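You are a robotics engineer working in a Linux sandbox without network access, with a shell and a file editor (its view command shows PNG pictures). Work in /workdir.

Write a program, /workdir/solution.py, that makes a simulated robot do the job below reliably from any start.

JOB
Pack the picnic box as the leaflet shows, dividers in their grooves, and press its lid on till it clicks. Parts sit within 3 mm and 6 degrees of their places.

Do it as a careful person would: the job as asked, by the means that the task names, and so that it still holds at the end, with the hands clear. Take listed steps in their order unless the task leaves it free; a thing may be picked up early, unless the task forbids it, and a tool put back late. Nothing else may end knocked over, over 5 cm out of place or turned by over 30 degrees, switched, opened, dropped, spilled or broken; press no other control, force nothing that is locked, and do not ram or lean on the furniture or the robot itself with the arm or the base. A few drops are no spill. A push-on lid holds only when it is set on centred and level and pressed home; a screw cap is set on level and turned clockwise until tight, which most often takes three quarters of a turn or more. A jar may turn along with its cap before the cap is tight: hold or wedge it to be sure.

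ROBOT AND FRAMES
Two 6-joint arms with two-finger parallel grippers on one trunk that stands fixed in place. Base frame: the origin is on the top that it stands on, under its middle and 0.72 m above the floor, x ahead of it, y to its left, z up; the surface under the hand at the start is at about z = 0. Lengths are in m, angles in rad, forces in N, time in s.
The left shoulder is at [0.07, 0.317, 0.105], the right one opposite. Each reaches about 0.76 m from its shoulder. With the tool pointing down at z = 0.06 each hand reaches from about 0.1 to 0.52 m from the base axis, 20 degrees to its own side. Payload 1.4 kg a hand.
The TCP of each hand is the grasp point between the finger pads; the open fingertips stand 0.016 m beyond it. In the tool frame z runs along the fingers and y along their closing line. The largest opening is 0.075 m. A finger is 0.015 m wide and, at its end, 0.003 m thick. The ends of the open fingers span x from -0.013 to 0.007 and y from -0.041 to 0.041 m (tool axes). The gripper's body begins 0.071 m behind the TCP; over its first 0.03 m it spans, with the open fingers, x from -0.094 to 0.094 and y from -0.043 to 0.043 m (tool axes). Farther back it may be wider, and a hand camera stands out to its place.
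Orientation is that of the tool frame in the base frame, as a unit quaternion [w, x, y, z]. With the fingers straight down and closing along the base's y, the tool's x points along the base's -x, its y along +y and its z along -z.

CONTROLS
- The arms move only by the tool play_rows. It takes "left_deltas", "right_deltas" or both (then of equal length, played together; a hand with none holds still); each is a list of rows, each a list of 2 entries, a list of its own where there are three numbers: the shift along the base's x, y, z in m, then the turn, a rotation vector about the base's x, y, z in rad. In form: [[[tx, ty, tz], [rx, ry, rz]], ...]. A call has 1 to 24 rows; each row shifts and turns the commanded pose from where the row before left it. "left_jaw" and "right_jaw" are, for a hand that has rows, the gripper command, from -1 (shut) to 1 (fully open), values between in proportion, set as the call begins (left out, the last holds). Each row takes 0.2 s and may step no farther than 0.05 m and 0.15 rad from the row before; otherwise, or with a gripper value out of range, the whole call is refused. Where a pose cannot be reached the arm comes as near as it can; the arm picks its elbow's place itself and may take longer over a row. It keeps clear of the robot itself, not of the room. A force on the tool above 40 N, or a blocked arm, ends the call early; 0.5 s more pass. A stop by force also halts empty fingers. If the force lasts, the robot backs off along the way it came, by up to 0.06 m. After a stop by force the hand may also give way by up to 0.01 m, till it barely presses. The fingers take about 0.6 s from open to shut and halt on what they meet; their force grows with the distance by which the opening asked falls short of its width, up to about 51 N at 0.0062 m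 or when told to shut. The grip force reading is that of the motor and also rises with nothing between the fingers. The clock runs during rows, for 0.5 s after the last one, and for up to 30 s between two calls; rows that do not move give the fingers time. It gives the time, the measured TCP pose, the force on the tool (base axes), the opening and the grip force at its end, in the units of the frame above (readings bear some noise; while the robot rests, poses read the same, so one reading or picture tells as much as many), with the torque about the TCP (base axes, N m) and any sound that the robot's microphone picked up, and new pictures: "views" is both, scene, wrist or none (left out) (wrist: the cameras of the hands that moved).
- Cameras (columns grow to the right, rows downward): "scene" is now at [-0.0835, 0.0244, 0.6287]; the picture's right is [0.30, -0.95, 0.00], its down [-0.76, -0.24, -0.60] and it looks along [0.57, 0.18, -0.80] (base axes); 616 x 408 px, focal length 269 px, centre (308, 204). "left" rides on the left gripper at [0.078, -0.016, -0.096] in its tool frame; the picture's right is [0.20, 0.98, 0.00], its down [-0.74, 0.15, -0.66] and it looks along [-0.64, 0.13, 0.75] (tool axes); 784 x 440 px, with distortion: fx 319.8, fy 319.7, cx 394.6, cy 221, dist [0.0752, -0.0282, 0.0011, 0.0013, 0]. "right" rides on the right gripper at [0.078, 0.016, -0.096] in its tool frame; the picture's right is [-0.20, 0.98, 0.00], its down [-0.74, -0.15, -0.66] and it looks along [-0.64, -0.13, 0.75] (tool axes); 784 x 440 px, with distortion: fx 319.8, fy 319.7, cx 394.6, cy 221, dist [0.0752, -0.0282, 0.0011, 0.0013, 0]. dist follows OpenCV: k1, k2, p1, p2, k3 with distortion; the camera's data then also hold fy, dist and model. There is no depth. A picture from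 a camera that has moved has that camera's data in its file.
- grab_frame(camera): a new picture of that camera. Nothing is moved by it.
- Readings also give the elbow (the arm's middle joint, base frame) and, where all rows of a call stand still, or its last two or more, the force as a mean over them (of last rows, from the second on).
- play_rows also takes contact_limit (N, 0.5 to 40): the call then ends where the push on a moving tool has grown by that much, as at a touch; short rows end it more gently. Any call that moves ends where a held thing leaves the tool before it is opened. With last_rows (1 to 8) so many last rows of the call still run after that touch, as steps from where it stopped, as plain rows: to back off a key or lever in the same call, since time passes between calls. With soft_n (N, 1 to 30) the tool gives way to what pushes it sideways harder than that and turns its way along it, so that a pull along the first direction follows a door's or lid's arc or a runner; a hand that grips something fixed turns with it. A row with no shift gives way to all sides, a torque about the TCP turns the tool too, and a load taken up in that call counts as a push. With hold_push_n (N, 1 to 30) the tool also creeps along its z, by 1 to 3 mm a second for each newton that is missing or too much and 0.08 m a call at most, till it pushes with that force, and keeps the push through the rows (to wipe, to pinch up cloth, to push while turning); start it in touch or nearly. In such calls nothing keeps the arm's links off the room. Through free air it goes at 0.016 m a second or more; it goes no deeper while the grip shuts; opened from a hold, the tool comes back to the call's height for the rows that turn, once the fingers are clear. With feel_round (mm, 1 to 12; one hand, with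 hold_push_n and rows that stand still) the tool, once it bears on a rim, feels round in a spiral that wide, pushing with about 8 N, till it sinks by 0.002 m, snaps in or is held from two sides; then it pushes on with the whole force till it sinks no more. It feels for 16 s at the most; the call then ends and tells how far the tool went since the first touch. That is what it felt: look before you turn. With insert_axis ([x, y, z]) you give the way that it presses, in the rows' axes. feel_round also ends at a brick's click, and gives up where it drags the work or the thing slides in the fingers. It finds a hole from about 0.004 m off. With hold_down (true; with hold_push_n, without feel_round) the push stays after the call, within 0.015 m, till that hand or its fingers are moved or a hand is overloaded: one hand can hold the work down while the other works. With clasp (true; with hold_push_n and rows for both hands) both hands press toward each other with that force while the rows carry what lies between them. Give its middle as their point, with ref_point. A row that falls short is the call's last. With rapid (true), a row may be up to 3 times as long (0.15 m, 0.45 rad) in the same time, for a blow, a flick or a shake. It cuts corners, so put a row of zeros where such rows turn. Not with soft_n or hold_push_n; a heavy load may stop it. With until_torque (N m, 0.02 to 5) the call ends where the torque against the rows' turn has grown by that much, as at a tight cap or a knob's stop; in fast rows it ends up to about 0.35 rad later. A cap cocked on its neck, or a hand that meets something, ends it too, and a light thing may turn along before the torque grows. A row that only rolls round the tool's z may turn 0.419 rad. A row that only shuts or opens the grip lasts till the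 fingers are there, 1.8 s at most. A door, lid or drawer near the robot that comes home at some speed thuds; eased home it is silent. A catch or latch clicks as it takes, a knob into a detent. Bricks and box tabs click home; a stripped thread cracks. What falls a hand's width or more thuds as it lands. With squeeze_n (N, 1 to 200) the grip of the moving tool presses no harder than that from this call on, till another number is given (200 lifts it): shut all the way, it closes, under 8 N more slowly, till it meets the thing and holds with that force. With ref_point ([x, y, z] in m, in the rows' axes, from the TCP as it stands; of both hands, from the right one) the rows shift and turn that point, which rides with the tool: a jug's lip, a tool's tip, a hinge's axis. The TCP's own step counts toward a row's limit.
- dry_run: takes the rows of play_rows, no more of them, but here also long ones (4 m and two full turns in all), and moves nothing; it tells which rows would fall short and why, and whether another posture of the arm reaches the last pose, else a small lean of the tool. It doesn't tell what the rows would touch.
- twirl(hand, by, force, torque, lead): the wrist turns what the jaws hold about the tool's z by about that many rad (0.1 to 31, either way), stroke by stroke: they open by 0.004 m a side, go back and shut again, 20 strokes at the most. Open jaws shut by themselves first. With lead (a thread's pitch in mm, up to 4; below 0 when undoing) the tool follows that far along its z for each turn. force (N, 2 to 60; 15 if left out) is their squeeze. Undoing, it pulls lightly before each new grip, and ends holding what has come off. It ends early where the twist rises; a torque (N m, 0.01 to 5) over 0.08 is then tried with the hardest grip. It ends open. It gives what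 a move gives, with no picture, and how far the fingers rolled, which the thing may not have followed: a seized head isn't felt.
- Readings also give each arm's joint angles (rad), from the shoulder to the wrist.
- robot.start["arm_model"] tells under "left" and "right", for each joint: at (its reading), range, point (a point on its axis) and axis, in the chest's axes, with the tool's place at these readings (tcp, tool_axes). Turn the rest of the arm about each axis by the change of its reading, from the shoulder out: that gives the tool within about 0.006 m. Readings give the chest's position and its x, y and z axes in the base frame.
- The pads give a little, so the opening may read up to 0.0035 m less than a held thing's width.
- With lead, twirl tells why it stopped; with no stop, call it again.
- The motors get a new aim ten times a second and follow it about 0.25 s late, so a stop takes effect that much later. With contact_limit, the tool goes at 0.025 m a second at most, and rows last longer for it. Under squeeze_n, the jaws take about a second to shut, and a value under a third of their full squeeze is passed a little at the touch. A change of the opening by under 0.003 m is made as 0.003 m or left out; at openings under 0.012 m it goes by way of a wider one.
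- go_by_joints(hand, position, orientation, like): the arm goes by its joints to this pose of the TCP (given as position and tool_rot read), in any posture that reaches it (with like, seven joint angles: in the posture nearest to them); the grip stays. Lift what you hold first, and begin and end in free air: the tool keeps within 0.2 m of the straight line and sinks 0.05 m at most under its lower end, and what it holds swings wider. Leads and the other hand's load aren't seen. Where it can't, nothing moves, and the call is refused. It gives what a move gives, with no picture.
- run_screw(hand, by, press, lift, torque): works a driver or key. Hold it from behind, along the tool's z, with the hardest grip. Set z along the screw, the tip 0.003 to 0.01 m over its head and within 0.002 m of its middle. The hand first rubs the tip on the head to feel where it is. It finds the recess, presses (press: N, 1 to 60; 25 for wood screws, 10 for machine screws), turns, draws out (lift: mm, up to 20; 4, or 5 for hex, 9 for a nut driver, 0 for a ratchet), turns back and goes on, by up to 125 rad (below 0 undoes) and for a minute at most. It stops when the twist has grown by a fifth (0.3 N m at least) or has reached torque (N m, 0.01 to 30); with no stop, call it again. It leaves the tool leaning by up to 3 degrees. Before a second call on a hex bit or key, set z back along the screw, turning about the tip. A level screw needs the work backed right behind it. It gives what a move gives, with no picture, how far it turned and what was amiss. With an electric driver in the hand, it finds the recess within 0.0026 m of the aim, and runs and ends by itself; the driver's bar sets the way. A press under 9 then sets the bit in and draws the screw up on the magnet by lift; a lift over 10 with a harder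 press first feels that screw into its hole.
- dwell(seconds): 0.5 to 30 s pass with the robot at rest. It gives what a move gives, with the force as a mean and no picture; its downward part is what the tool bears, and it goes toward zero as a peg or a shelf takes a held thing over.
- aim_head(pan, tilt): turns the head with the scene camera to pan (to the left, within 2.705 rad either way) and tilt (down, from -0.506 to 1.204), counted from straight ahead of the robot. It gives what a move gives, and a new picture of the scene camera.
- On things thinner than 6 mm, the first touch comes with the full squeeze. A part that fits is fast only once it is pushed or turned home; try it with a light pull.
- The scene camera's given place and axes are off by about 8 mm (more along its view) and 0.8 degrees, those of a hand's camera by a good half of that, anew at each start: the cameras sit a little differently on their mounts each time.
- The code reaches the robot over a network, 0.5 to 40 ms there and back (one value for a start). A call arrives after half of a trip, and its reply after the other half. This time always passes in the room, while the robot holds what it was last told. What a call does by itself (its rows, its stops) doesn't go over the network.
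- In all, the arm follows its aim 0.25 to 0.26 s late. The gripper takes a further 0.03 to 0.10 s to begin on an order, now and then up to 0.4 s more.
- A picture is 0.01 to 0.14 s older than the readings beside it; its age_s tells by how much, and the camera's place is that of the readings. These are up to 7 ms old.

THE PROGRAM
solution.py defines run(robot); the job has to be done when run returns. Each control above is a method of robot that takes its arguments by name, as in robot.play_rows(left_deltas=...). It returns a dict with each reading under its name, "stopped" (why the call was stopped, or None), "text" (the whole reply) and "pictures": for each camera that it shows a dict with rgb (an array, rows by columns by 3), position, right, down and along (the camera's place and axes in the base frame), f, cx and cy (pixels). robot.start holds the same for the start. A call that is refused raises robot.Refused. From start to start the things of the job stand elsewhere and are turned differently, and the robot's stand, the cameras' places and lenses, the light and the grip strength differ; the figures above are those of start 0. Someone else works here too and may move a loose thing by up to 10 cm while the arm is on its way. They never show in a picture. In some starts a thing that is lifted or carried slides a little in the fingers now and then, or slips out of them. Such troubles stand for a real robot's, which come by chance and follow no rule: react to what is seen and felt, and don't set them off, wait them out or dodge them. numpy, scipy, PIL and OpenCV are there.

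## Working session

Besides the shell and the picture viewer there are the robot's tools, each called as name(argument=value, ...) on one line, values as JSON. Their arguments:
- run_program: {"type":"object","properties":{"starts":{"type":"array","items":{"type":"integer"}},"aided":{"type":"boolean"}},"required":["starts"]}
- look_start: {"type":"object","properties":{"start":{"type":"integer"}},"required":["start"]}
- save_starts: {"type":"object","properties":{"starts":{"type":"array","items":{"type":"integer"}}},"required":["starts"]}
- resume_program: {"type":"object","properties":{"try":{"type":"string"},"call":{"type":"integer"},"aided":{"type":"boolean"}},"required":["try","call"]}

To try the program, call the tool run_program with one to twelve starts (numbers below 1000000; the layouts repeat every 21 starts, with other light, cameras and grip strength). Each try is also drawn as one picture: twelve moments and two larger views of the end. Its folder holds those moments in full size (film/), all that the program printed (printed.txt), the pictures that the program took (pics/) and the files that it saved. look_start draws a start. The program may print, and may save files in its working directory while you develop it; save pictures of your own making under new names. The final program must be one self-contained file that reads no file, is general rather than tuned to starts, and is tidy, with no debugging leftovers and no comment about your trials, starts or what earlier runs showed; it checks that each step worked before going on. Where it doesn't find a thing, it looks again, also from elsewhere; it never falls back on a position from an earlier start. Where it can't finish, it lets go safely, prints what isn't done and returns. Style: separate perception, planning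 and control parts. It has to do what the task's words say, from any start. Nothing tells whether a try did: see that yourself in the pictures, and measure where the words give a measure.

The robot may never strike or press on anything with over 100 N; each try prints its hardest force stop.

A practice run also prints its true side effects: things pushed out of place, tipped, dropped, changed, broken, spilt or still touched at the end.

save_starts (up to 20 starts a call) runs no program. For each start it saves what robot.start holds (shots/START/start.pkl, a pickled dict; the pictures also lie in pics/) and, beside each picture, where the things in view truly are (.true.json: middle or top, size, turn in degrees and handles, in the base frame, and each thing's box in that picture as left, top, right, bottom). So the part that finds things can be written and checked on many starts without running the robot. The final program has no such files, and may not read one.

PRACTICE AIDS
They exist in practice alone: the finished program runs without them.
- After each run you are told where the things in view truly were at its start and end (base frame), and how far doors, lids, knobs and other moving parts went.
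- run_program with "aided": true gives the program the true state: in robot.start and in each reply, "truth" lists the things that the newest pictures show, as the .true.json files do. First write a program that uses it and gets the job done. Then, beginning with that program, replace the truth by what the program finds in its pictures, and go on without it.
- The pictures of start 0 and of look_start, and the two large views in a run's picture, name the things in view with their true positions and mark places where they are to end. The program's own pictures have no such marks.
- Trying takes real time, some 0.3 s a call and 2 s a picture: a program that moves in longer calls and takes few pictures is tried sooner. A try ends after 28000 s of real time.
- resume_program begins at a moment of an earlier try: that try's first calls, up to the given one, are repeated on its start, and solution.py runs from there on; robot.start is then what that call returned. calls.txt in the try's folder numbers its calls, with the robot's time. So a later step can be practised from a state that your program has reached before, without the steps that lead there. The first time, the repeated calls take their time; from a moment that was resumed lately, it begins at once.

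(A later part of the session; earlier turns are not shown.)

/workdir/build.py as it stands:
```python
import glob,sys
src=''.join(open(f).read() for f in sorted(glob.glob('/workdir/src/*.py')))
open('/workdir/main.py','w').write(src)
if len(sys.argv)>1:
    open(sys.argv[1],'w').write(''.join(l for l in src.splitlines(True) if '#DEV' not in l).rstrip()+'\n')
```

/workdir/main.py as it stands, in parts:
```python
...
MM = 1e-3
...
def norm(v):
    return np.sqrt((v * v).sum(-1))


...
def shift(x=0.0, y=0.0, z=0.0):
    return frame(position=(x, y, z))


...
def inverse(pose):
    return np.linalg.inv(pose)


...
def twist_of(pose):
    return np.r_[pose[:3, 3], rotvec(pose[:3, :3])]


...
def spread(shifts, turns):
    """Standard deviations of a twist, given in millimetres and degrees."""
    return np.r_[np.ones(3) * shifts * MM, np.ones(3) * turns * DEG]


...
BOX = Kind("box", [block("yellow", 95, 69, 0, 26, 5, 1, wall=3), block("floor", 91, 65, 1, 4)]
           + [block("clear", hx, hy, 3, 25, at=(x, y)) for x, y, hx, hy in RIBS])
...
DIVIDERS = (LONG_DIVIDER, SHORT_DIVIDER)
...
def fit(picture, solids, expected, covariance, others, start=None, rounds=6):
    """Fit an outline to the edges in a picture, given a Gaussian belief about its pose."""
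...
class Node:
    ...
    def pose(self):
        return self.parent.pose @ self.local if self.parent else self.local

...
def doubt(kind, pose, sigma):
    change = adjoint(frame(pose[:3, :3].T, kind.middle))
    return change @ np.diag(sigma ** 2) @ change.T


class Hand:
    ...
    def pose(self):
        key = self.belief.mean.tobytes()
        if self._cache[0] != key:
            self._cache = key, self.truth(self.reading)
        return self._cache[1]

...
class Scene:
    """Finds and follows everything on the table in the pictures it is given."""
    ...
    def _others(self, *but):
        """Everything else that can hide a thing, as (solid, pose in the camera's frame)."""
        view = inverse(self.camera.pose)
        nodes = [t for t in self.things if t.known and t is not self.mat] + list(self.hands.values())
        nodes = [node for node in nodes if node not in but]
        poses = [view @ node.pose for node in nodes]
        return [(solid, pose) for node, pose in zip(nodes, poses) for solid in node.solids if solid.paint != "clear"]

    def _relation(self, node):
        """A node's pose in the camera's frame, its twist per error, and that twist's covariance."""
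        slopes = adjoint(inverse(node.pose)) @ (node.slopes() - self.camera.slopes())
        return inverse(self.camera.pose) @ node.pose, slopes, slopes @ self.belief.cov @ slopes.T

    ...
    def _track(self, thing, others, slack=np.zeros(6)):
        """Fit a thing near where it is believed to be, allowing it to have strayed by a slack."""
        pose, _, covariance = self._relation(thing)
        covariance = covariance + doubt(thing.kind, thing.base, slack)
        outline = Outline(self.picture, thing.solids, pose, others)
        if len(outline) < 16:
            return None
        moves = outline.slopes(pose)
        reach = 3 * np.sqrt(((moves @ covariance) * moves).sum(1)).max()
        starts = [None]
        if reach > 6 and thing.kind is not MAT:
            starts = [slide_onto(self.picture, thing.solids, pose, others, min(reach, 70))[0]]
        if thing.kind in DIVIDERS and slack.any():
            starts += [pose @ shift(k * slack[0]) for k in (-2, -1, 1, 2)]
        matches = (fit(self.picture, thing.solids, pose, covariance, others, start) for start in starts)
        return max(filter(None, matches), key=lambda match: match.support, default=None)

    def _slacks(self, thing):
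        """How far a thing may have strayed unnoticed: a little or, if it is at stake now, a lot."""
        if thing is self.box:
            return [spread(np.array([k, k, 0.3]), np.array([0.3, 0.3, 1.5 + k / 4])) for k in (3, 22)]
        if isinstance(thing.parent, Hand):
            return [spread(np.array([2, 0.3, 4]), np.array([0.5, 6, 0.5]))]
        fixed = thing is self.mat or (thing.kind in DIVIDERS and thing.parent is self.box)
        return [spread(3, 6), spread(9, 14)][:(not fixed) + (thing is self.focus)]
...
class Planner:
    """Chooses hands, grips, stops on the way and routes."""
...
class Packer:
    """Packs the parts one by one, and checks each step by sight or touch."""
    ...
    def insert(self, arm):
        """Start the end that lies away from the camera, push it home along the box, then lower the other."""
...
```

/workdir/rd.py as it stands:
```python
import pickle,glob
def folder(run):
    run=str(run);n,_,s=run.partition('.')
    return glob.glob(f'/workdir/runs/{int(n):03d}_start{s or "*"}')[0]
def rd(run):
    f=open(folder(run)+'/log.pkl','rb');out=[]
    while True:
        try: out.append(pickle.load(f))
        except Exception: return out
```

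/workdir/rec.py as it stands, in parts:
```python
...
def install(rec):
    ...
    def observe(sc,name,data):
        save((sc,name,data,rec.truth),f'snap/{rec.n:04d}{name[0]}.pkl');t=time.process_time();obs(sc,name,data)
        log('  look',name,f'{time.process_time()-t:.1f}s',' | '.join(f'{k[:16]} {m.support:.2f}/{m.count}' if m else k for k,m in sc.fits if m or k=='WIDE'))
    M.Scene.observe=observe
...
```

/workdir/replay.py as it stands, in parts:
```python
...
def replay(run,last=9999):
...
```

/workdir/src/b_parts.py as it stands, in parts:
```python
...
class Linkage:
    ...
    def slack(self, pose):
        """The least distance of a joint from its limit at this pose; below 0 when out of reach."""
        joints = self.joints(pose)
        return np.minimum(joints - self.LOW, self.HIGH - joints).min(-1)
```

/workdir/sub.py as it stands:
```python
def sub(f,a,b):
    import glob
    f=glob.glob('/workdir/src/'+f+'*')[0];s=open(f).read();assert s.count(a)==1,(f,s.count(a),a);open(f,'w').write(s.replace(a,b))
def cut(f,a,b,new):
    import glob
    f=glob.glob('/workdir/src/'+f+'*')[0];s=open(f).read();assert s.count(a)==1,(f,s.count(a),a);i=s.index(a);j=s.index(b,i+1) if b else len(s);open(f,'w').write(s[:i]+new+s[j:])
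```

View /workdir/v/a.png

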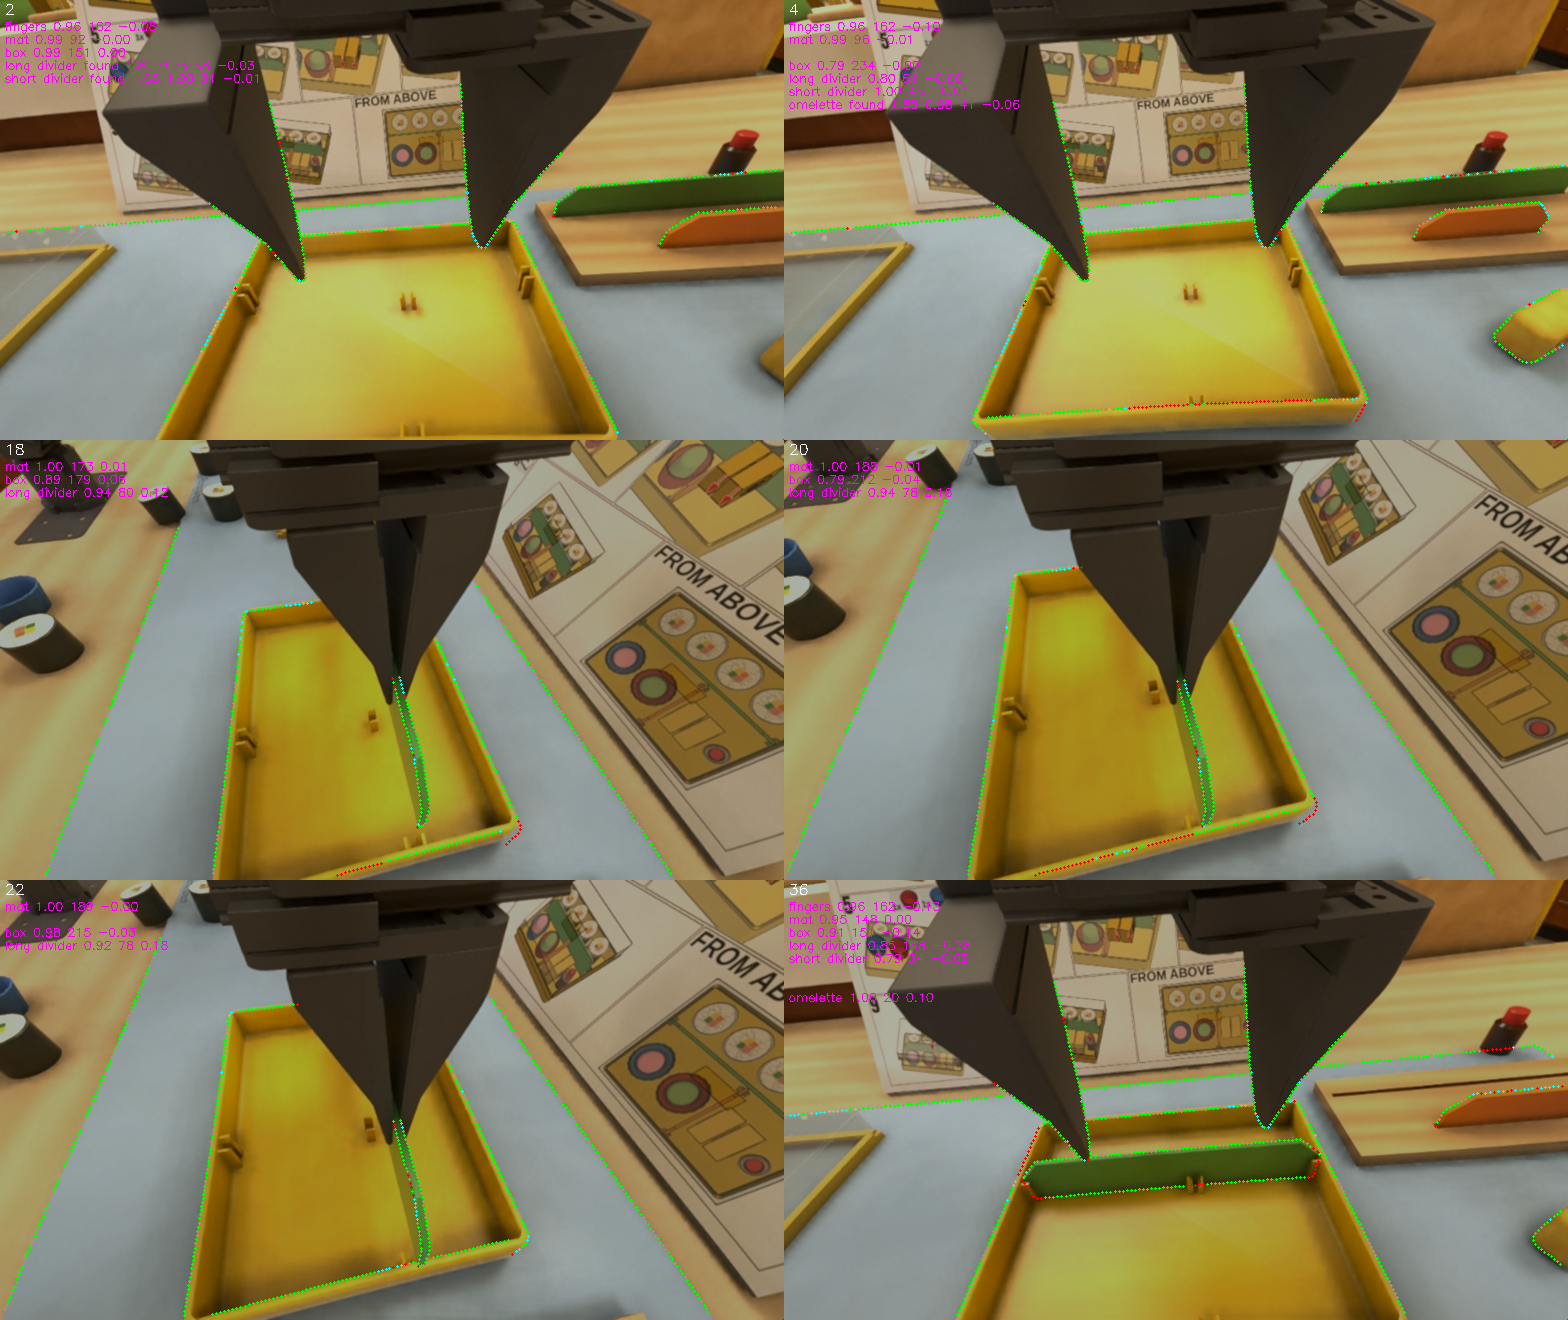

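```bash
cd /workdir; cat > a.py <<'E'
from replay import *
np.set_printoptions(precision=1,suppress=True,linewidth=220)
lv=Scene.leave;Scene.leave=lambda s,h,p,l=0.010:lv(s,h,p,l)
fo=Scene._follow;OUT=[]
def _follow(sc,t):
    if sc.close and t in(sc.mat,sc.box) and sc.box.sure:
        b=sc.box;pose,_,cov=sc._relation(b);others=sc._others(b)
        if norm(b.middle-sc.camera.pose[:3,3])<.3:
            big=cov+doubt(BOX,b.base,spread(4,2))
            ms=[fit(sc.picture,b.solids,pose,big,others,st) for st in [None]+[pose@shift(*d) for d in ((.003,0),(-.003,0),(0,.003),(0,-.003))]]
            m=max(filter(None,ms),key=lambda m:m.support,default=None)
            if m and m.count>130:
                e=twist_of(inverse(pose)@m.pose);C=np.linalg.inv(m.information+np.linalg.inv(big))
                OUT.append('%s %.2f e%s sg%s'%(t.kind.name,m.support,e*1e3,np.sqrt(np.diag(cov+C))*1e3))
    fo(sc,t)
Scene._follow=_follow
for n,nm,sc,truth in replay(sys.argv[1],int(sys.argv[2])):
    if OUT: print(n,*OUT,[f'{m.support:.2f}' for k,m in sc.fits if m and k=='box']);OUT.clear()
E
python3 a.py 13.5 60
```

```text
4 mat 0.78 e[-1.3 -1.5  0.1 -7.8 -1.7  3.3] sg[1.6 1.8 1.6 6.5 6.  5.3] box 0.78 e[-1.5 -0.7  0.8 -5.  -1.8  3.9] sg[1.4 1.  0.9 3.6 5.1 4.1] ['0.79']
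6 mat 1.00 e[-0.7  1.1 -0.2  6.4  1.   6.5] sg[2.  1.7 1.8 7.3 6.4 7.6] box 1.00 e[-0.5  0.9 -0.4  6.8 -2.   9.8] sg[1.6 0.8 0.7 5.  4.8 4.5] ['0.99']
18 mat 0.99 e[-1.1  0.   0.3 17.1  2.9  6.6] sg[ 2.3  2.6  2.4 12.1  7.4  7. ] box 0.99 e[ 0.5  0.5  0.4 18.3 -1.1  2.6] sg[1.3 0.5 0.6 8.9 3.5 2.5] ['0.89']
20 mat 0.97 e[-0.9 -0.2 -0.3 18.7 -4.6 -3.9] sg[1.4 1.7 1.6 9.6 5.2 3.6] box 0.97 e[-2.2 -0.   0.3 20.5 -2.3  0. ] sg[0.7 0.4 0.5 7.6 2.7 2. ] ['0.79']
22 mat 0.98 e[-2.8 -0.3  0.2 23.5 -0.8  2.2] sg[0.9 0.9 0.9 8.  3.5 3.2] box 0.98 e[-2.4 -0.3  0.2 22.4 -1.9  1. ] sg[0.6 0.3 0.4 7.4 2.5 1.8] ['0.98']
25 mat 0.96 e[-0.9 -0.6  0.6 18.4  2.8 -0. ] sg[1.5 1.7 1.4 9.9 4.8 7.1] box 0.96 e[-0.8 -0.1  0.3 16.4  3.7 -2.1] sg[1.  0.7 0.5 8.3 3.  5.8] ['0.96']
27 mat 0.95 e[ 0.3 -0.  -0.3 12.7  1.9 -2.2] sg[1.  1.  0.9 8.5 3.6 3.8] box 0.95 e[ 0.1  0.2  0.2 14.3  3.  -2. ] sg[0.6 0.3 0.4 7.9 2.5 2.4] ['0.95']
29 mat 0.96 e[ 1.3  0.6  0.3  8.6  3.6 -5.7] sg[1.6 1.7 1.4 8.5 4.9 6.8] box 0.96 e[ 0.9  0.2  0.1  8.7  2.9 -2.2] sg[1.  0.7 0.4 6.5 2.2 5.6] ['0.97']
31 mat 0.98 e[ 2.7  0.2 -0.8  3.9  0.8 -7.5] sg[1.4 1.7 1.2 7.8 4.1 6.6] box 0.98 e[ 2.1  0.2 -0.2  5.5  1.9 -5.3] sg[0.9 0.7 0.4 6.1 2.3 5.8] ['0.98']
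34 mat 0.99 e[-0.6 -1.6  0.2 -3.  -1.9  6.5] sg[1.6 2.  1.5 7.6 4.6 7. ] box 0.99 e[ 0.1  0.1  0.1  0.  -1.9  0.2] sg[1.1 0.7 0.4 4.6 1.9 5.7] ['0.99']
36 mat 0.99 e[  0.2  -0.6   0.5 -12.5   4.5  -6. ] sg[1.6 2.1 2.  8.4 5.8 6.4] box 0.99 e[  1.1  -1.4   0.2 -14.1   2.5  -7.9] sg[1.  1.1 1.  4.9 3.8 3.4] ['0.91']
38 mat 0.98 e[-0.   0.2 -0.7 -9.5 -0.  -4.7] sg[1.  1.1 1.  5.  4.3 3.8] box 0.97 e[ -0.2   0.2  -0.8 -11.2   0.7  -6.1] sg[0.6 0.7 0.6 3.9 3.6 2.6] ['0.97']
40 mat 0.99 e[-0.6  0.9 -0.2  1.9 -0.7  7.3] sg[1.9 1.7 1.7 7.2 5.4 6.2] box 0.97 e[ 0.1  0.5 -0.3  1.1 -1.6  5.1] sg[1.2 0.4 0.6 5.1 3.5 2.1] ['0.97']
42 mat 0.98 e[-1.5 -0.4 -0.3  0.5  1.4  3.1] sg[1.9 1.8 1.7 7.4 5.7 6.1] box 0.98 e[-0.7  0.4  0.   3.5 -0.7  1.6] sg[1.1 0.4 0.5 4.1 2.2 1.9] ['0.83']
44 mat 0.98 e[-2.5  0.4 -0.5  5.3 -0.5 -0.3] sg[1.2 1.7 1.3 6.4 3.8 3.4] box 0.99 e[-2.6  0.3 -0.1  5.7 -0.5 -0.1] sg[0.7 0.3 0.4 3.6 1.9 1.7] ['0.75']
46 mat 0.99 e[-1.8  0.5 -0.1  5.3  3.4  0.8] sg[1.1 1.7 1.4 6.4 3.7 3.1] box 0.99 e[-1.5  0.1 -0.2  4.5  2.1  0.8] sg[0.7 0.3 0.4 3.1 1.7 1.6] ['0.98']
50 mat 0.97 e[ 1.6  0.1 -0.2  3.  -2.6  1.6] sg[1.7 2.2 1.8 9.4 5.2 5.3] box 0.97 e[ 1.3  0.1  0.2  3.9 -2.7  3.5] sg[1.  0.4 0.5 6.6 2.8 2.3] ['0.96']
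52 mat 0.98 e[-1.1 -0.6  0.1  4.7  1.1  2.4] sg[1.3 1.7 1.5 7.5 4.6 3.8] box 0.98 e[-0.7 -0.1  0.2  5.7  0.4  0.4] sg[0.7 0.3 0.4 4.9 2.3 2. ] ['0.97']
54 mat 0.99 e[ 0.3  0.3  0.2  2.3  0.5 -0.8] sg[1.  1.2 1.  6.7 3.7 4. ] box 0.99 e[ 0.1 -0.1  0.2  1.8  0.1  0.9] sg[0.7 0.4 0.5 5.5 2.7 2.6] ['0.99']
57 mat 0.97 e[-0.6 -0.6 -0.4 -0.6 -0.9  6.2] sg[1.5 1.8 1.4 7.4 4.2 7. ] box 0.97 e[-0.2 -0.   0.  -0.9  0.1  2. ] sg[1.  0.7 0.4 5.1 2.2 5.6] ['0.97']
59 mat 0.97 e[ 1.   0.6 -0.9 -2.5  3.7 -7.5] sg[1.4 1.7 1.4 6.8 4.2 6.8] box 0.97 e[ 0.7  0.4 -0.1 -0.1  2.1 -3.1] sg[1.  0.7 0.4 4.3 2.  5.8] ['0.96']
```

```bash
cd /workdir; cat > e.py <<'E'
from sub import *
sub('d','''        if thing.kind in DIVIDERS and slack.any():
            starts += [pose @ shift(k * slack[0]) for k in (-2, -1, 1, 2)]
        matches = (fit(self.picture, thing.solids, pose, covariance, others, start) for start in starts)
        return max(filter(None, matches), key=lambda match: match.support, default=None)
''','''        if thing.kind in DIVIDERS and slack.any():
            starts += [pose @ shift(k * slack[0]) for k in (-2, -1, 1, 2)]
        if thing is self.box and self.close:    # its rims have several edges side by side
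            starts += [pose @ shift(x * MM, y * MM) for x, y in ((0, 0), (3, 0), (-3, 0), (0, 3), (0, -3))]
        best = None
        for match in filter(None, (fit(self.picture, thing.solids, pose, covariance, others, s) for s in starts)):
            if best is None or match.support > best.support + 0.015:
                best = match
            if best.support > 0.965:
                break
        return best
''')
E
python3 e.py; python3 build.py; python3 a.py 13.5 60 | awk '{print $1,$3,$NF}' | tr '\n' ';'; cat > solution.py <<'E'
import sys,os
sys.path.insert(0,'/workdir')
import rec,main as M
ALL='long divider,short divider,roll,blue cup,red cup,pink cake,green cake,omelette,bottle'
SKIP={10:ALL,17:ALL,5:'roll',3:'roll,long divider,short divider',4:'roll,blue cup,red cup,pink cake,green cake',9:'long divider,short divider,roll'}
def run(robot):
    skip=SKIP.get(int(os.getcwd().split('start')[-1]),'').split(',');mf=M.Planner.misfit
    M.Planner.misfit=lambda s,t:0 if t.kind.name in skip else mf(s,t)
    M.Packer.ATTEMPTS=5
    rec.run(robot)
E
cat > lg.sh <<'E'
for r in /workdir/runs/0$1_start${2:-*}; do echo $r; grep -v -E "slide|travel| miss|look|bring| shut" $r/dev.txt | cut -c1-${3:-170}; done
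E
```

```text
4 0.78 ['0.79'];6 1.00 ['0.99'];18 0.99 ['0.96'];20 0.97 ['0.96'];22 0.98 ['0.98'];25 0.96 ['0.96'];27 0.95 ['0.95'];29 0.96 ['0.97'];31 0.98 ['0.98'];34 0.99 ['1.00'];36 0.99 ['0.97'];38 0.99 ['0.95'];40 0.98 ['0.97'];42 0.98 ['0.97'];44 0.98 ['0.98'];46 0.98 ['0.98'];50 0.97 ['0.96'];52 0.98 ['0.95'];54 0.99 ['0.97'];57 0.97 ['0.96'];59 0.97 ['0.96'];
```

run_program(starts=[10,17,5,3,4,9], aided=true)

```text
start 10: the program ran to its end; ended at 30 s after 18 calls; force stops 0; side effects: none; picture: runs/014_start10/film.png
truly, at the start (base frame, m): seaweed rice roll middle [0.208, 0.358, 0.021], turned -87.0 degrees; long divider middle [0.445, -0.325, 0.026], turned -90.0 degrees; short divider middle [0.405, -0.325, 0.026], turned -90.0 degrees; sauce bottle middle [0.373, -0.33, 0.026], turned 13.0 degrees; seaweed rice roll middle [0.333, 0.386, 0.018], turned 147.0 degrees; seaweed rice roll middle [0.229, 0.207, 0.021], turned 67.0 degrees; seaweed rice roll middle [0.232, 0.145, 0.021], turned -179.0 degrees; fluted cup middle [0.114, -0.012, 0.011], turned -86.0 degrees; rice cake middle [0.184, -0.192, 0.016], turned 41.0 degrees; fluted cup middle [0.152, -0.095, 0.011], turned 103.0 degrees; rice cake middle [0.277, -0.42, 0.022], turned -154.0 degrees; omelette slice middle [0.301, -0.264, 0.021], turned -52.0 degrees; omelette slice middle [0.315, -0.325, 0.021], turned -90.0 degrees; snap lid middle [0.385, 0.24, 0.031], turned -90.0 degrees; picnic box middle [0.36, -0.102, 0.019], turned -90.0 degrees; picnic lunch kit board middle [0.35, -0.03, 0.009], turned -90.0 degrees
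truly, at the end (base frame, m): seaweed rice roll middle [0.208, 0.358, 0.021], turned -87.0 degrees; long divider middle [0.445, -0.325, 0.026], turned -90.0 degrees; short divider middle [0.405, -0.325, 0.026], turned -90.0 degrees; sauce bottle middle [0.373, -0.33, 0.026], turned 13.0 degrees; seaweed rice roll middle [0.333, 0.386, 0.018], turned 147.0 degrees; seaweed rice roll middle [0.229, 0.207, 0.021], turned 67.0 degrees; seaweed rice roll middle [0.232, 0.145, 0.021], turned -179.0 degrees; fluted cup middle [0.114, -0.012, 0.011], turned -86.0 degrees; rice cake middle [0.184, -0.192, 0.016], turned 41.0 degrees; fluted cup middle [0.152, -0.095, 0.011], turned 103.0 degrees; rice cake middle [0.277, -0.42, 0.022], turned -154.0 degrees; omelette slice middle [0.301, -0.264, 0.021], turned -52.0 degrees; omelette slice middle [0.315, -0.325, 0.021], turned -90.0 degrees; snap lid middle [0.385, 0.24, 0.031], turned -90.0 degrees; teal class t-shirt middle [0.303, 0.534, 0.032], its own corners (two of the hem, then the upper outer ends) [[0.224, 0.53, 0.001], [0.296, 0.538, 0.001], [0.352, 0.436, 0.001], [0.248, 0.611, 0.001]], the middle of its top edge [0.387, 0.512, 0.005], 21% lying open; picnic box middle [0.36, -0.102, 0.019], turned -90.0 degrees
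Setback with the lid: no grip reaches it
Setback with the lid: no grip reaches it
Setback with the lid: no grip reaches it
Setback with the lid: no grip reaches it
Setback with the lid: no grip reaches it
Not done: lid

start 17: the program ran to its end; ended at 32 s after 18 calls; force stops 0; side effects: none; picture: runs/014_start17/film.png
truly, at the start (base frame, m): seaweed rice roll middle [0.27, 0.362, 0.021], turned 54.0 degrees; long divider middle [0.445, -0.325, 0.026], turned -90.0 degrees; short divider middle [0.405, -0.325, 0.026], turned -90.0 degrees; sauce bottle middle [0.337, -0.366, 0.026], turned 145.0 degrees; seaweed rice roll middle [0.139, 0.209, 0.015], turned -65.0 degrees; seaweed rice roll middle [0.232, 0.15, 0.021], turned 53.0 degrees; fluted cup middle [0.109, 0.028, 0.011], turned 128.0 degrees; rice cake middle [0.161, -0.26, 0.016], turned -130.0 degrees; fluted cup middle [0.257, -0.263, 0.017], turned -84.0 degrees; rice cake middle [0.249, -0.382, 0.022], turned -164.0 degrees; omelette slice middle [0.315, -0.265, 0.021], turned -90.0 degrees; omelette slice middle [0.313, -0.458, 0.015], turned 91.0 degrees; snap lid middle [0.385, 0.24, 0.031], turned -90.0 degrees; picnic box middle [0.36, -0.102, 0.019], turned -90.0 degrees; picnic lunch kit board middle [0.35, -0.03, 0.009], turned -90.0 degrees; teal class t-shirt middle [0.303, 0.534, 0.032], its own corners (two of the hem, then the upper outer ends) [[0.224, 0.53, 0.001], [0.296, 0.538, 0.001], [0.352, 0.436, 0.001], [0.248, 0.611, 0.001]], the middle of its top edge [0.387, 0.512, 0.005], 21% lying open
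truly, at the end (base frame, m): seaweed rice roll middle [0.27, 0.362, 0.021], turned 54.0 degrees; long divider middle [0.445, -0.325, 0.026], turned -90.0 degrees; short divider middle [0.405, -0.325, 0.026], turned -90.0 degrees; sauce bottle middle [0.337, -0.366, 0.026], turned 145.0 degrees; seaweed rice roll middle [0.198, 0.394, 0.015], turned 61.0 degrees; seaweed rice roll middle [0.139, 0.209, 0.015], turned -65.0 degrees; seaweed rice roll middle [0.232, 0.15, 0.021], turned 53.0 degrees; fluted cup middle [0.109, 0.028, 0.011], turned 128.0 degrees; rice cake middle [0.161, -0.26, 0.016], turned -130.0 degrees; fluted cup middle [0.257, -0.263, 0.017], turned -84.0 degrees; rice cake middle [0.249, -0.382, 0.022], turned -164.0 degrees; omelette slice middle [0.315, -0.265, 0.021], turned -90.0 degrees; omelette slice middle [0.313, -0.458, 0.015], turned 91.0 degrees; snap lid middle [0.385, 0.24, 0.031], turned -90.0 degrees; teal class t-shirt middle [0.303, 0.534, 0.032], its own corners (two of the hem, then the upper outer ends) [[0.224, 0.53, 0.001], [0.296, 0.538, 0.001], [0.352, 0.436, 0.001], [0.248, 0.611, 0.001]], the middle of its top edge [0.387, 0.512, 0.005], 21% lying open; picnic box middle [0.36, -0.102, 0.019], turned -90.0 degrees
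Setback with the lid: no grip reaches it
Setback with the lid: no grip reaches it
Setback with the lid: no grip reaches it
Setback with the lid: no grip reaches it
Setback with the lid: no grip reaches it
Not done: lid

start 5: the program ran to its end; ended at 189 s after 137 calls; force stops 0; side effects: none; picture: runs/014_start5/film.png
truly, at the start (base frame, m): seaweed rice roll middle [0.221, 0.355, 0.021], turned 28.0 degrees; long divider middle [0.445, -0.325, 0.026], turned -90.0 degrees; short divider middle [0.405, -0.325, 0.026], turned -90.0 degrees; sauce bottle middle [0.498, -0.394, 0.026], turned -116.0 degrees; seaweed rice roll middle [0.184, 0.224, 0.018], turned 80.0 degrees; seaweed rice roll middle [0.255, 0.21, 0.021], turned -90.0 degrees; seaweed rice roll middle [0.141, 0.006, 0.015], turned -156.0 degrees; fluted cup middle [0.092, 0.073, 0.011], turned 175.0 degrees; rice cake middle [0.214, -0.232, 0.022], turned -10.0 degrees; fluted cup middle [0.105, -0.114, 0.011], turned -135.0 degrees; rice cake middle [0.219, -0.304, 0.022], turned -40.0 degrees; omelette slice middle [0.331, -0.309, 0.021], turned 21.0 degrees; omelette slice middle [0.315, -0.445, 0.018], turned 162.0 degrees; snap lid middle [0.385, 0.24, 0.031], turned -90.0 degrees; picnic box middle [0.36, -0.102, 0.019], turned -90.0 degrees; picnic lunch kit board middle [0.35, -0.03, 0.009], turned -90.0 degrees
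truly, at the end (base frame, m): seaweed rice roll middle [0.221, 0.355, 0.021], turned 28.0 degrees; long divider middle [0.378, -0.101, 0.027], turned -90.0 degrees; short divider middle [0.275, 0.067, 0.023], turned 119.0 degrees; sauce bottle middle [0.498, -0.394, 0.026], turned -116.0 degrees; seaweed rice roll middle [0.184, 0.224, 0.018], turned 80.0 degrees; seaweed rice roll middle [0.255, 0.21, 0.021], turned -90.0 degrees; seaweed rice roll middle [0.141, 0.006, 0.015], turned -156.0 degrees; fluted cup middle [0.092, 0.073, 0.011], turned 175.0 degrees; rice cake middle [0.214, -0.232, 0.022], turned -10.0 degrees; fluted cup middle [0.105, -0.114, 0.011], turned -135.0 degrees; rice cake middle [0.219, -0.304, 0.022], turned -40.0 degrees; omelette slice middle [0.331, -0.309, 0.021], turned 21.0 degrees; omelette slice middle [0.315, -0.446, 0.018], turned 163.0 degrees; snap lid middle [0.385, 0.24, 0.031], turned -90.0 degrees; picnic lunch kit board middle [0.35, -0.03, 0.009], turned -90.0 degrees; picnic box middle [0.358, -0.101, 0.019], turned -90.0 degrees
Setback with the short divider: it has not found its grooves
Setback with the short divider: it has not found its grooves
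Setback with the short divider: it has not found its grooves
Setback with the short divider: it has not found its grooves
Setback with the short divider: it has not found its grooves
Not done: short divider, roll, roll, roll, roll, blue cup, red cup, pink cake, green cake, omelette, omelette, bottle, lid

start 3: the program ran to its end; ended at 181 s after 114 calls; force stops 0; side effects: none; picture: runs/014_start3/film.png
truly, at the start (base frame, m): seaweed rice roll middle [0.622, 0.701, 0.018], turned -69.0 degrees; long divider middle [0.297, 0.021, 0.026], turned -135.0 degrees; short divider middle [0.269, 0.049, 0.026], turned -135.0 degrees; sauce bottle middle [0.357, -0.022, 0.02], turned 137.0 degrees; seaweed rice roll middle [0.525, 0.668, 0.015], turned -142.0 degrees; seaweed rice roll middle [0.287, 0.355, 0.021], turned 97.0 degrees; seaweed rice roll middle [0.355, 0.545, 0.015], turned -34.0 degrees; fluted cup middle [0.466, 0.401, 0.017], turned -24.0 degrees; rice cake middle [0.092, 0.132, 0.022], turned 64.0 degrees; fluted cup middle [0.268, 0.282, 0.017], turned 139.0 degrees; rice cake middle [0.168, 0.19, 0.022], turned -139.0 degrees; omelette slice middle [0.218, 0.071, 0.021], turned -150.0 degrees; omelette slice middle [0.302, -0.09, 0.01], turned 130.0 degrees; snap lid middle [0.687, 0.441, 0.031], turned 38.0 degrees; flags drawer middle [0.437, -0.414, 0.042], slid to 0.0 (shut 0.0, open 0.22); cupcake middle [0.532, -0.409, 0.192]
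truly, at the end (base frame, m): long divider middle [0.297, 0.021, 0.026], turned -135.0 degrees; short divider middle [0.269, 0.049, 0.026], turned -135.0 degrees; sauce bottle middle [0.357, -0.022, 0.02], turned 137.0 degrees; seaweed rice roll middle [0.525, 0.668, 0.015], turned -142.0 degrees; seaweed rice roll middle [0.287, 0.355, 0.021], turned 97.0 degrees; seaweed rice roll middle [0.355, 0.545, 0.015], turned -34.0 degrees; fluted cup middle [0.422, 0.302, 0.021], turned 1.0 degrees; rice cake middle [0.422, 0.301, 0.03], turned 12.0 degrees; fluted cup middle [0.385, 0.265, 0.021], turned 116.0 degrees; rice cake middle [0.388, 0.263, 0.03], turned -109.0 degrees; omelette slice middle [0.218, 0.071, 0.021], turned -150.0 degrees; omelette slice middle [0.302, -0.09, 0.01], turned 130.0 degrees; snap lid middle [0.687, 0.441, 0.031], turned 39.0 degrees; flags drawer middle [0.437, -0.414, 0.042], slid to 0.0 (shut 0.0, open 0.22); picnic box middle [0.395, 0.239, 0.019], turned -135.0 degrees; picnic lunch kit board middle [0.438, 0.297, 0.009], turned -135.0 degrees
truly, parts that move: flags drawer slides from 0 (shut) to 220 (open) mm: 0 at the start, 0 to 0 on the way, 0 at the end
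Setback with the green cake: it is not seen in the fingers
Setback with the green cake: it is not seen in the fingers
Setback with the green cake: no grip reaches it
Not done: green cake, omelette, omelette, bottle, lid

start 4: the program ran to its end; ended at 348 s after 244 calls; force stops 0; side effects: none; picture: runs/014_start4/film.png
truly, at the start (base frame, m): seaweed rice roll middle [0.471, 0.632, 0.015], turned 173.0 degrees; long divider middle [0.297, 0.021, 0.026], turned -135.0 degrees; short divider middle [0.269, 0.049, 0.026], turned -135.0 degrees; sauce bottle middle [0.145, -0.015, 0.01], turned 130.0 degrees; seaweed rice roll middle [0.612, 0.682, 0.021], turned 57.0 degrees; seaweed rice roll middle [0.541, 0.534, 0.021], turned -135.0 degrees; seaweed rice roll middle [0.266, 0.481, 0.015], turned -107.0 degrees; fluted cup middle [0.358, 0.423, 0.017], turned -167.0 degrees; rice cake middle [0.165, 0.349, 0.016], turned 100.0 degrees; fluted cup middle [0.243, 0.391, 0.011], turned 67.0 degrees; rice cake middle [0.103, 0.161, 0.022], turned 174.0 degrees; omelette slice middle [0.26, 0.168, 0.021], turned -27.0 degrees; omelette slice middle [0.328, -0.032, 0.02], turned -142.0 degrees; snap lid middle [0.704, 0.487, 0.031], turned 144.0 degrees; flags drawer middle [0.437, -0.414, 0.042], slid to 0.0 (shut 0.0, open 0.22); candles drawer middle [0.437, -0.414, -0.098], slid to 0.0 (shut 0.0, open 0.22)
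truly, at the end (base frame, m): seaweed rice roll middle [0.471, 0.632, 0.015], turned 173.0 degrees; long divider middle [0.407, 0.226, 0.027], turned 45.0 degrees; short divider middle [0.365, 0.245, 0.027], turned 135.0 degrees; sauce bottle middle [0.145, -0.015, 0.01], turned 130.0 degrees; seaweed rice roll middle [0.612, 0.682, 0.021], turned 57.0 degrees; seaweed rice roll middle [0.266, 0.481, 0.015], turned -107.0 degrees; fluted cup middle [0.358, 0.423, 0.017], turned -167.0 degrees; rice cake middle [0.165, 0.349, 0.016], turned 100.0 degrees; fluted cup middle [0.243, 0.391, 0.011], turned 67.0 degrees; rice cake middle [0.103, 0.161, 0.022], turned 174.0 degrees; omelette slice middle [0.337, 0.217, 0.025], turned -135.0 degrees; omelette slice middle [0.356, 0.232, 0.025], turned -136.0 degrees; snap lid middle [0.704, 0.487, 0.031], turned 144.0 degrees; flags drawer middle [0.437, -0.414, 0.042], slid to 0.0 (shut 0.0, open 0.22); picnic box middle [0.394, 0.239, 0.019], turned -135.0 degrees; picnic lunch kit board middle [0.438, 0.297, 0.009], turned -135.0 degrees
truly, parts that move: flags drawer slides from 0 (shut) to 220 (open) mm: 0 at the start, 0 to 0 on the way, 0 at the end; candles drawer slides from 0 (shut) to 220 (open) mm: 0 at the start, 0 to 0 on the way, 0 at the end
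Setback with the omelette: it is not seen in the fingers
Setback with the omelette: it is not seen in the fingers
Setback with the omelette: the omelette is not where it was
Setback with the omelette: the omelette is not to be found
Setback with the omelette: the omelette is not to be found
Not done: omelette, bottle, lid

start 9: the program ran to its end; ended at 249 s after 149 calls; force stops 1, the hardest at 50 N; side effects: none; picture: runs/014_start9/film.png
truly, at the start (base frame, m): seaweed rice roll middle [0.617, 0.641, 0.021], turned 11.0 degrees; long divider middle [0.297, 0.021, 0.026], turned -135.0 degrees; short divider middle [0.269, 0.049, 0.026], turned -135.0 degrees; sauce bottle middle [0.31, -0.079, 0.01], turned -134.0 degrees; seaweed rice roll middle [0.559, 0.578, 0.021], turned 59.0 degrees; seaweed rice roll middle [0.247, 0.399, 0.015], turned -179.0 degrees; seaweed rice roll middle [0.429, 0.617, 0.015], turned -178.0 degrees; fluted cup middle [0.377, 0.473, 0.014], turned -139.0 degrees; rice cake middle [0.074, 0.055, 0.014], turned -38.0 degrees; fluted cup middle [0.205, 0.33, 0.011], turned -27.0 degrees; rice cake middle [0.245, 0.239, 0.022], turned -75.0 degrees; omelette slice middle [0.161, 0.088, 0.021], turned -157.0 degrees; omelette slice middle [0.367, -0.012, 0.018], turned -126.0 degrees; snap lid middle [0.709, 0.464, 0.031], turned 49.0 degrees; flags drawer middle [0.437, -0.414, 0.042], slid to 0.0 (shut 0.0, open 0.22); candles drawer middle [0.437, -0.414, -0.098], slid to 0.0 (shut 0.0, open 0.22)
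truly, at the end (base frame, m): long divider middle [0.297, 0.021, 0.026], turned -135.0 degrees; short divider middle [0.269, 0.049, 0.026], turned -135.0 degrees; sauce bottle middle [0.31, -0.079, 0.01], turned -134.0 degrees; seaweed rice roll middle [0.247, 0.399, 0.015], turned -179.0 degrees; seaweed rice roll middle [0.429, 0.617, 0.015], turned -178.0 degrees; fluted cup middle [0.423, 0.3, 0.021], turned 121.0 degrees; rice cake middle [0.423, 0.3, 0.03], turned 43.0 degrees; fluted cup middle [0.386, 0.266, 0.021], turned -176.0 degrees; rice cake middle [0.207, 0.183, 0.022], turned -76.0 degrees; omelette slice middle [0.161, 0.088, 0.021], turned -157.0 degrees; omelette slice middle [0.367, -0.012, 0.018], turned -126.0 degrees; snap lid middle [0.709, 0.464, 0.031], turned 49.0 degrees; picnic box middle [0.395, 0.239, 0.019], turned -135.0 degrees; flags drawer middle [0.437, -0.414, 0.042], slid to 0.0 (shut 0.0, open 0.22); picnic lunch kit board middle [0.438, 0.297, 0.009], turned -135.0 degrees; candles drawer middle [0.437, -0.414, -0.098], slid to 0.0 (shut 0.0, open 0.22)
truly, parts that move: flags drawer slides from 0 (shut) to 220 (open) mm: 0 at the start, 0 to 0 on the way, 0 at the end; candles drawer slides from 0 (shut) to 220 (open) mm: 0 at the start, 0 to 0 on the way, 0 at the end
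Setback with the pink cake: stopped in row 10 (right hand): the force on the tool passed its limit at 50 N (the readings are from after the stop) (hand on the robot's body); the commanded pose is now the measured one
Not done: pink cake, green cake, omelette, omelette, bottle, lid
```

```bash
cd /workdir; sh lg.sh 14 "" 900
```

```text
/workdir/runs/014_start10
   0    0.0    10 ===  box
   6   13.9    32 ===  lid
   8   15.7    37 SETBACK no grip reaches it
   8   15.7    37 ===  lid
  10   17.6    41 SETBACK no grip reaches it
  10   17.6    41 ===  lid
  12   19.6    46 SETBACK no grip reaches it
  12   19.6    46 ===  lid
  14   21.6    50 SETBACK no grip reaches it
  14   21.6    50 ===  lid
  16   23.6    54 SETBACK no grip reaches it
  18   29.8    61 end
/workdir/runs/014_start17
   0    0.0     8 ===  box
   6   14.6    29 ===  lid
   8   16.4    34 SETBACK no grip reaches it
   8   16.4    34 ===  lid
  10   18.7    38 SETBACK no grip reaches it
  10   18.7    38 ===  lid
  12   20.5    43 SETBACK no grip reaches it
  12   20.5    43 ===  lid
  14   22.5    47 SETBACK no grip reaches it
  14   22.5    47 ===  lid
  16   24.3    51 SETBACK no grip reaches it
  18   31.7    60 end
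/workdir/runs/014_start3
   0    0.0     7 ===  box
   6   14.0    29 ===  blue cup
   6   14.0    29 pick blue cup left [0.3 7.6] [462.8 397.   17.5] tilt 9 True
  29   43.7    91 DONE blue cup 0.29 [ 0.2 -0.8  0.3 -0.   0.2 -0. ]
  29   43.7    91 ===  red cup
  29   43.7    91 pick red cup left [0.2 7.9] [268.4 276.2  18.7] tilt 10 True
  46   68.9   140 DONE red cup 0.52 [-1.3 -0.9  0.1  0.4 -0.3  0. ]
  46   68.9   140 ===  pink cake
  48   73.6   149 pick pink cake left [ 1.8 10. ] [ 93.3 121.6  22.8] tilt 15 True
  72  112.2   240 DONE pink cake 0.38 [ 0.5 -1.   0.2  0.6  0.2 -0. ]
  72  112.2   240 ===  green cake
  72  112.2   240 pick green cake left [1.7 9. ] [169.8 180.9  21.1] tilt 14 True
  83  134.8   289 SETBACK it is not seen in the fingers
  83  134.8   289 ===  green cake
  86  136.9   295 SETBACK it is not seen in the fingers
  86  136.9   295 ===  green cake
  95  153.8   336 DONE green cake inf [-127.3 -106.6   -5.6   -0.2    0.3   -0. ]
  95  153.8   336 ===  green cake
  95  153.8   337 pick green cake left [ 1.3 10. ] [398.6 427.6  21.5] tilt 15 True
 112  175.1   385 DONE green cake 2.19 [ -0.5  -1.5  -2.8 -10.9   7.4   0.6]
 112  175.1   385 ===  green cake
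 112  175.1   386 SETBACK no grip reaches it
 114  181.3   393 end
/workdir/runs/014_start4
   0    0.0     6 ===  box
   6   12.7    25 ===  long divider
   6   12.7    25 pick long divider left [0.1 7.6] [282.4  11.5  26. ] tilt 0 True
  30   52.4   106    in 16.0 [-0.1  0.1 15.6  0.1  0.1  0. ]
  32   54.4   112    in -0.5 [ 0.2 -0.2  1.1 -0.1 -0.2  0.1]
  36   61.4   122 DONE long divider 0.20 [ 0.6  0.1 -0.2  0.   0.1  0.1]
  36   61.4   122 ===  short divider
  36   61.4   122 pick short divider left [0.1 7.4] [259.   46.7  25.7] tilt 0 True
  57   92.4   203    in 16.0 [ 0.8 -0.1 15.8  0.1 -0.7  0.3]
  59   95.3   212    in -0.5 [ 0.3 -0.1 -0.3 -0.   0.  -0.2]
  63  103.1   228 DONE short divider 0.26 [-0.7  0.4  0.   0.2 -0.  -0.3]
  63  103.1   228 ===  omelette
  63  103.1   228 pick omelette left [0.6 9.1] [249.5 165.1  19.7] tilt 15 True
  84  131.8   302 DONE omelette 0.05 [-0.1  0.1 -0.   0.1 -0.1  0. ]
  84  131.8   302 ===  omelette
  84  131.8   302 pick omelette right [1.6 4.9] [319.  -35.7  18.6] tilt 41 True
 108  170.0   399 DONE omelette 0.72 [ 0.5 -2.1  0.1 -0.1 -0.   0.3]
 108  170.0   399 ===  omelette
 113  181.7   419 pick omelette left [0.5 4.1] [327.2 219.1  24.4] tilt 10 True
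 123  193.7   452 SETBACK it is not seen in the fingers
 123  193.7   452 ===  omelette
 126  195.9   458 SETBACK it is not seen in the fingers
 126  195.9   458 ===  omelette
 136  208.4   493 DONE omelette inf [-224.4  -59.8   -4.     0.1    0.1    0.3]
 136  208.4   493 ===  omelette
 136  208.4   493 pick omelette left [0.7 8.7] [443.8 418.5  20.4] tilt 20 True
 157  232.4   549 DONE omelette 0.38 [ 1.1  0.2 -0.1 -0.   0.3  0.9]
 157  232.4   549 ===  omelette
 157  232.4   549 pick omelette left [ 0.4 10. ] [459.5 435.1  20.1] tilt 10 True
 176  256.5   608 SETBACK the omelette is not where it was
 176  256.5   608 ===  omelette
 207  299.0   693 SETBACK the omelette is not to be found
 207  299.0   693 ===  omelette
 242  344.1   780 SETBACK the omelette is not to be found
 244  348.1   785 end
/workdir/runs/014_start5
   0    0.0    11 ===  box
   6   14.1    32 ===  long divider
   6   14.1    32 pick long divider right [0.4 7.4] [ 462.6 -336.9   25.7] tilt 2 True
  29   40.1    97    in 16.0 [-0.3  0.2 16.2  0.2 -0.  -0.2]
  31   42.4   104    in -0.5 [-1.1 -0.1 -0.3  0.  -0.2 -0.1]
  35   49.0   114 DONE long divider 0.35 [-0.6  0.9  0.   0.5  0.3  0.2]
  35   49.0   114 ===  short divider
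  35   49.0   114 pick short divider right [0.3 5.1] [ 421.5 -339.1   23.8] tilt 2 True
  56   80.9   195    in 16.0 [-0.2 -0.3 14.   0.1  0.3  0.1]
  58   83.7   205    in -0.5 [-0.6 -0.3  5.8  0.  -0.   0.1]
  58   83.7   205 SETBACK it has not found its grooves
  58   83.7   205 ===  short divider
  71  100.4   264    in 16.0 [ 0.6 -0.4 15.   0.3 -0.1 -0. ]
  73  103.3   274    in -0.5 [-0.7 -0.2  5.1  0.  -0.2  0.1]
  73  103.3   274 SETBACK it has not found its grooves
  73  103.3   274 ===  short divider
  86  119.8   330    in 16.0 [ 0.3  0.  17.1  0.2  0.   0.2]
  88  122.3   340    in -0.5 [-0.5  0.1  5.2  0.1 -0.4  0.1]
  88  122.3   340 SETBACK it has not found its grooves
  88  122.3   340 ===  short divider
 105  143.2   406    in 16.0 [ 0.8 -0.4 15.6 -0.2  0.1  0. ]
 107  146.2   416    in -0.5 [-1.  -0.4  6.3  0.4  0.2  0. ]
 107  146.2   416 SETBACK it has not found its grooves
 107  146.2   416 ===  short divider
 118  160.0   463    in 16.0 [ 0.5 -0.1 17.   0.  -0.1  0.1]
 120  162.4   473    in -0.5 [-0.7 -0.2  5.9  0.2 -0.5 -0.2]
 120  162.4   473 SETBACK it has not found its grooves
 131  177.6   506 STOP stopped in row 1 (right hand): the force on the tool changed by as much as was asked; the commanded pose now lies on the row's line, as far along as the tool got [('stopped in row 1 (right hand)', "the force on the tool changed by as much as was asked; the commanded pose now lies on the row's line, as far along as the tool got")]
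 136  186.5   519 DONE short divider inf [-57.6 184.8  -2.6   0.8   0.2 -61. ]
 137  188.8   521 end
/workdir/runs/014_start9
   0    0.0     5 ===  box
   6   14.0    27 ===  blue cup
  10   19.1    36 pick blue cup left [0.1 8.6] [369.1 465.7  13.5] tilt 4 True
  33   50.9    98 DONE blue cup 0.28 [-0.8  0.1  0.2 -0.3  0.4 -0. ]
  33   50.9    98 ===  red cup
  33   50.9    98 pick red cup left [0.1 7.9] [197.3 322.9  11.3] tilt 1 True
  50   79.8   160 DONE red cup 0.09 [-0.1  0.2  0.1  0.3 -0.3  0. ]
  50   79.8   160 ===  pink cake
  52   83.4   172 pick pink cake right [10.6  0.8] [67.9 46.6 15. ] tilt 23 False
  66  115.6   231 STOP stopped in row 10 (right hand): the force on the tool passed its limit at 50 N (the readings are from after the stop) (hand on the robot's body); the commanded pose is now the measured one [('stopped in row 10 (right hand)', "the force on the tool passed its limit at 50 N (the readings are from after the stop) (hand on the robot's body); the commanded pose is now the measured one")]
  66  115.6   231 SETBACK stopped in row 10 (right hand): the force on the tool passed its limit at 50 N (the readings are from after the stop) (hand on the robot's body); the commanded pose is now the measured one
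  66  115.6   231 ===  pink cake
  76  128.2   266 DONE pink cake inf [ 357.8 -107.7   -6.5  -23.6  117.9  -90.9]
  76  128.2   266 ===  pink cake
  76  128.2   267 pick pink cake left [5.9 2.8] [ 89.6 116.6  21. ] tilt 44 False
  96  171.4   354 DONE pink cake inf [ -91.6 -104.3   -4.9   -0.2    0.2   -0. ]
  96  171.4   354 ===  pink cake
  96  171.4   354 pick pink cake left [ 1.7 10. ] [407.6 434.1  21.2] tilt 0 True
 116  201.1   422 DONE pink cake 0.40 [-0.3 -1.1  0.3  0.4 -0.  -0. ]
 116  201.1   422 ===  blue cup
 118  206.5   433 ===  pink cake
 122  212.2   444 pick pink cake left [2.8 1.4] [416.6 295.2  30.4] tilt 0 True
 143  236.7   490 DONE pink cake 0.28 [ 0.6  0.5  0.1  0.3  0.  -0. ]
 143  236.7   490 ===  blue cup
 149  248.7   508 end
```

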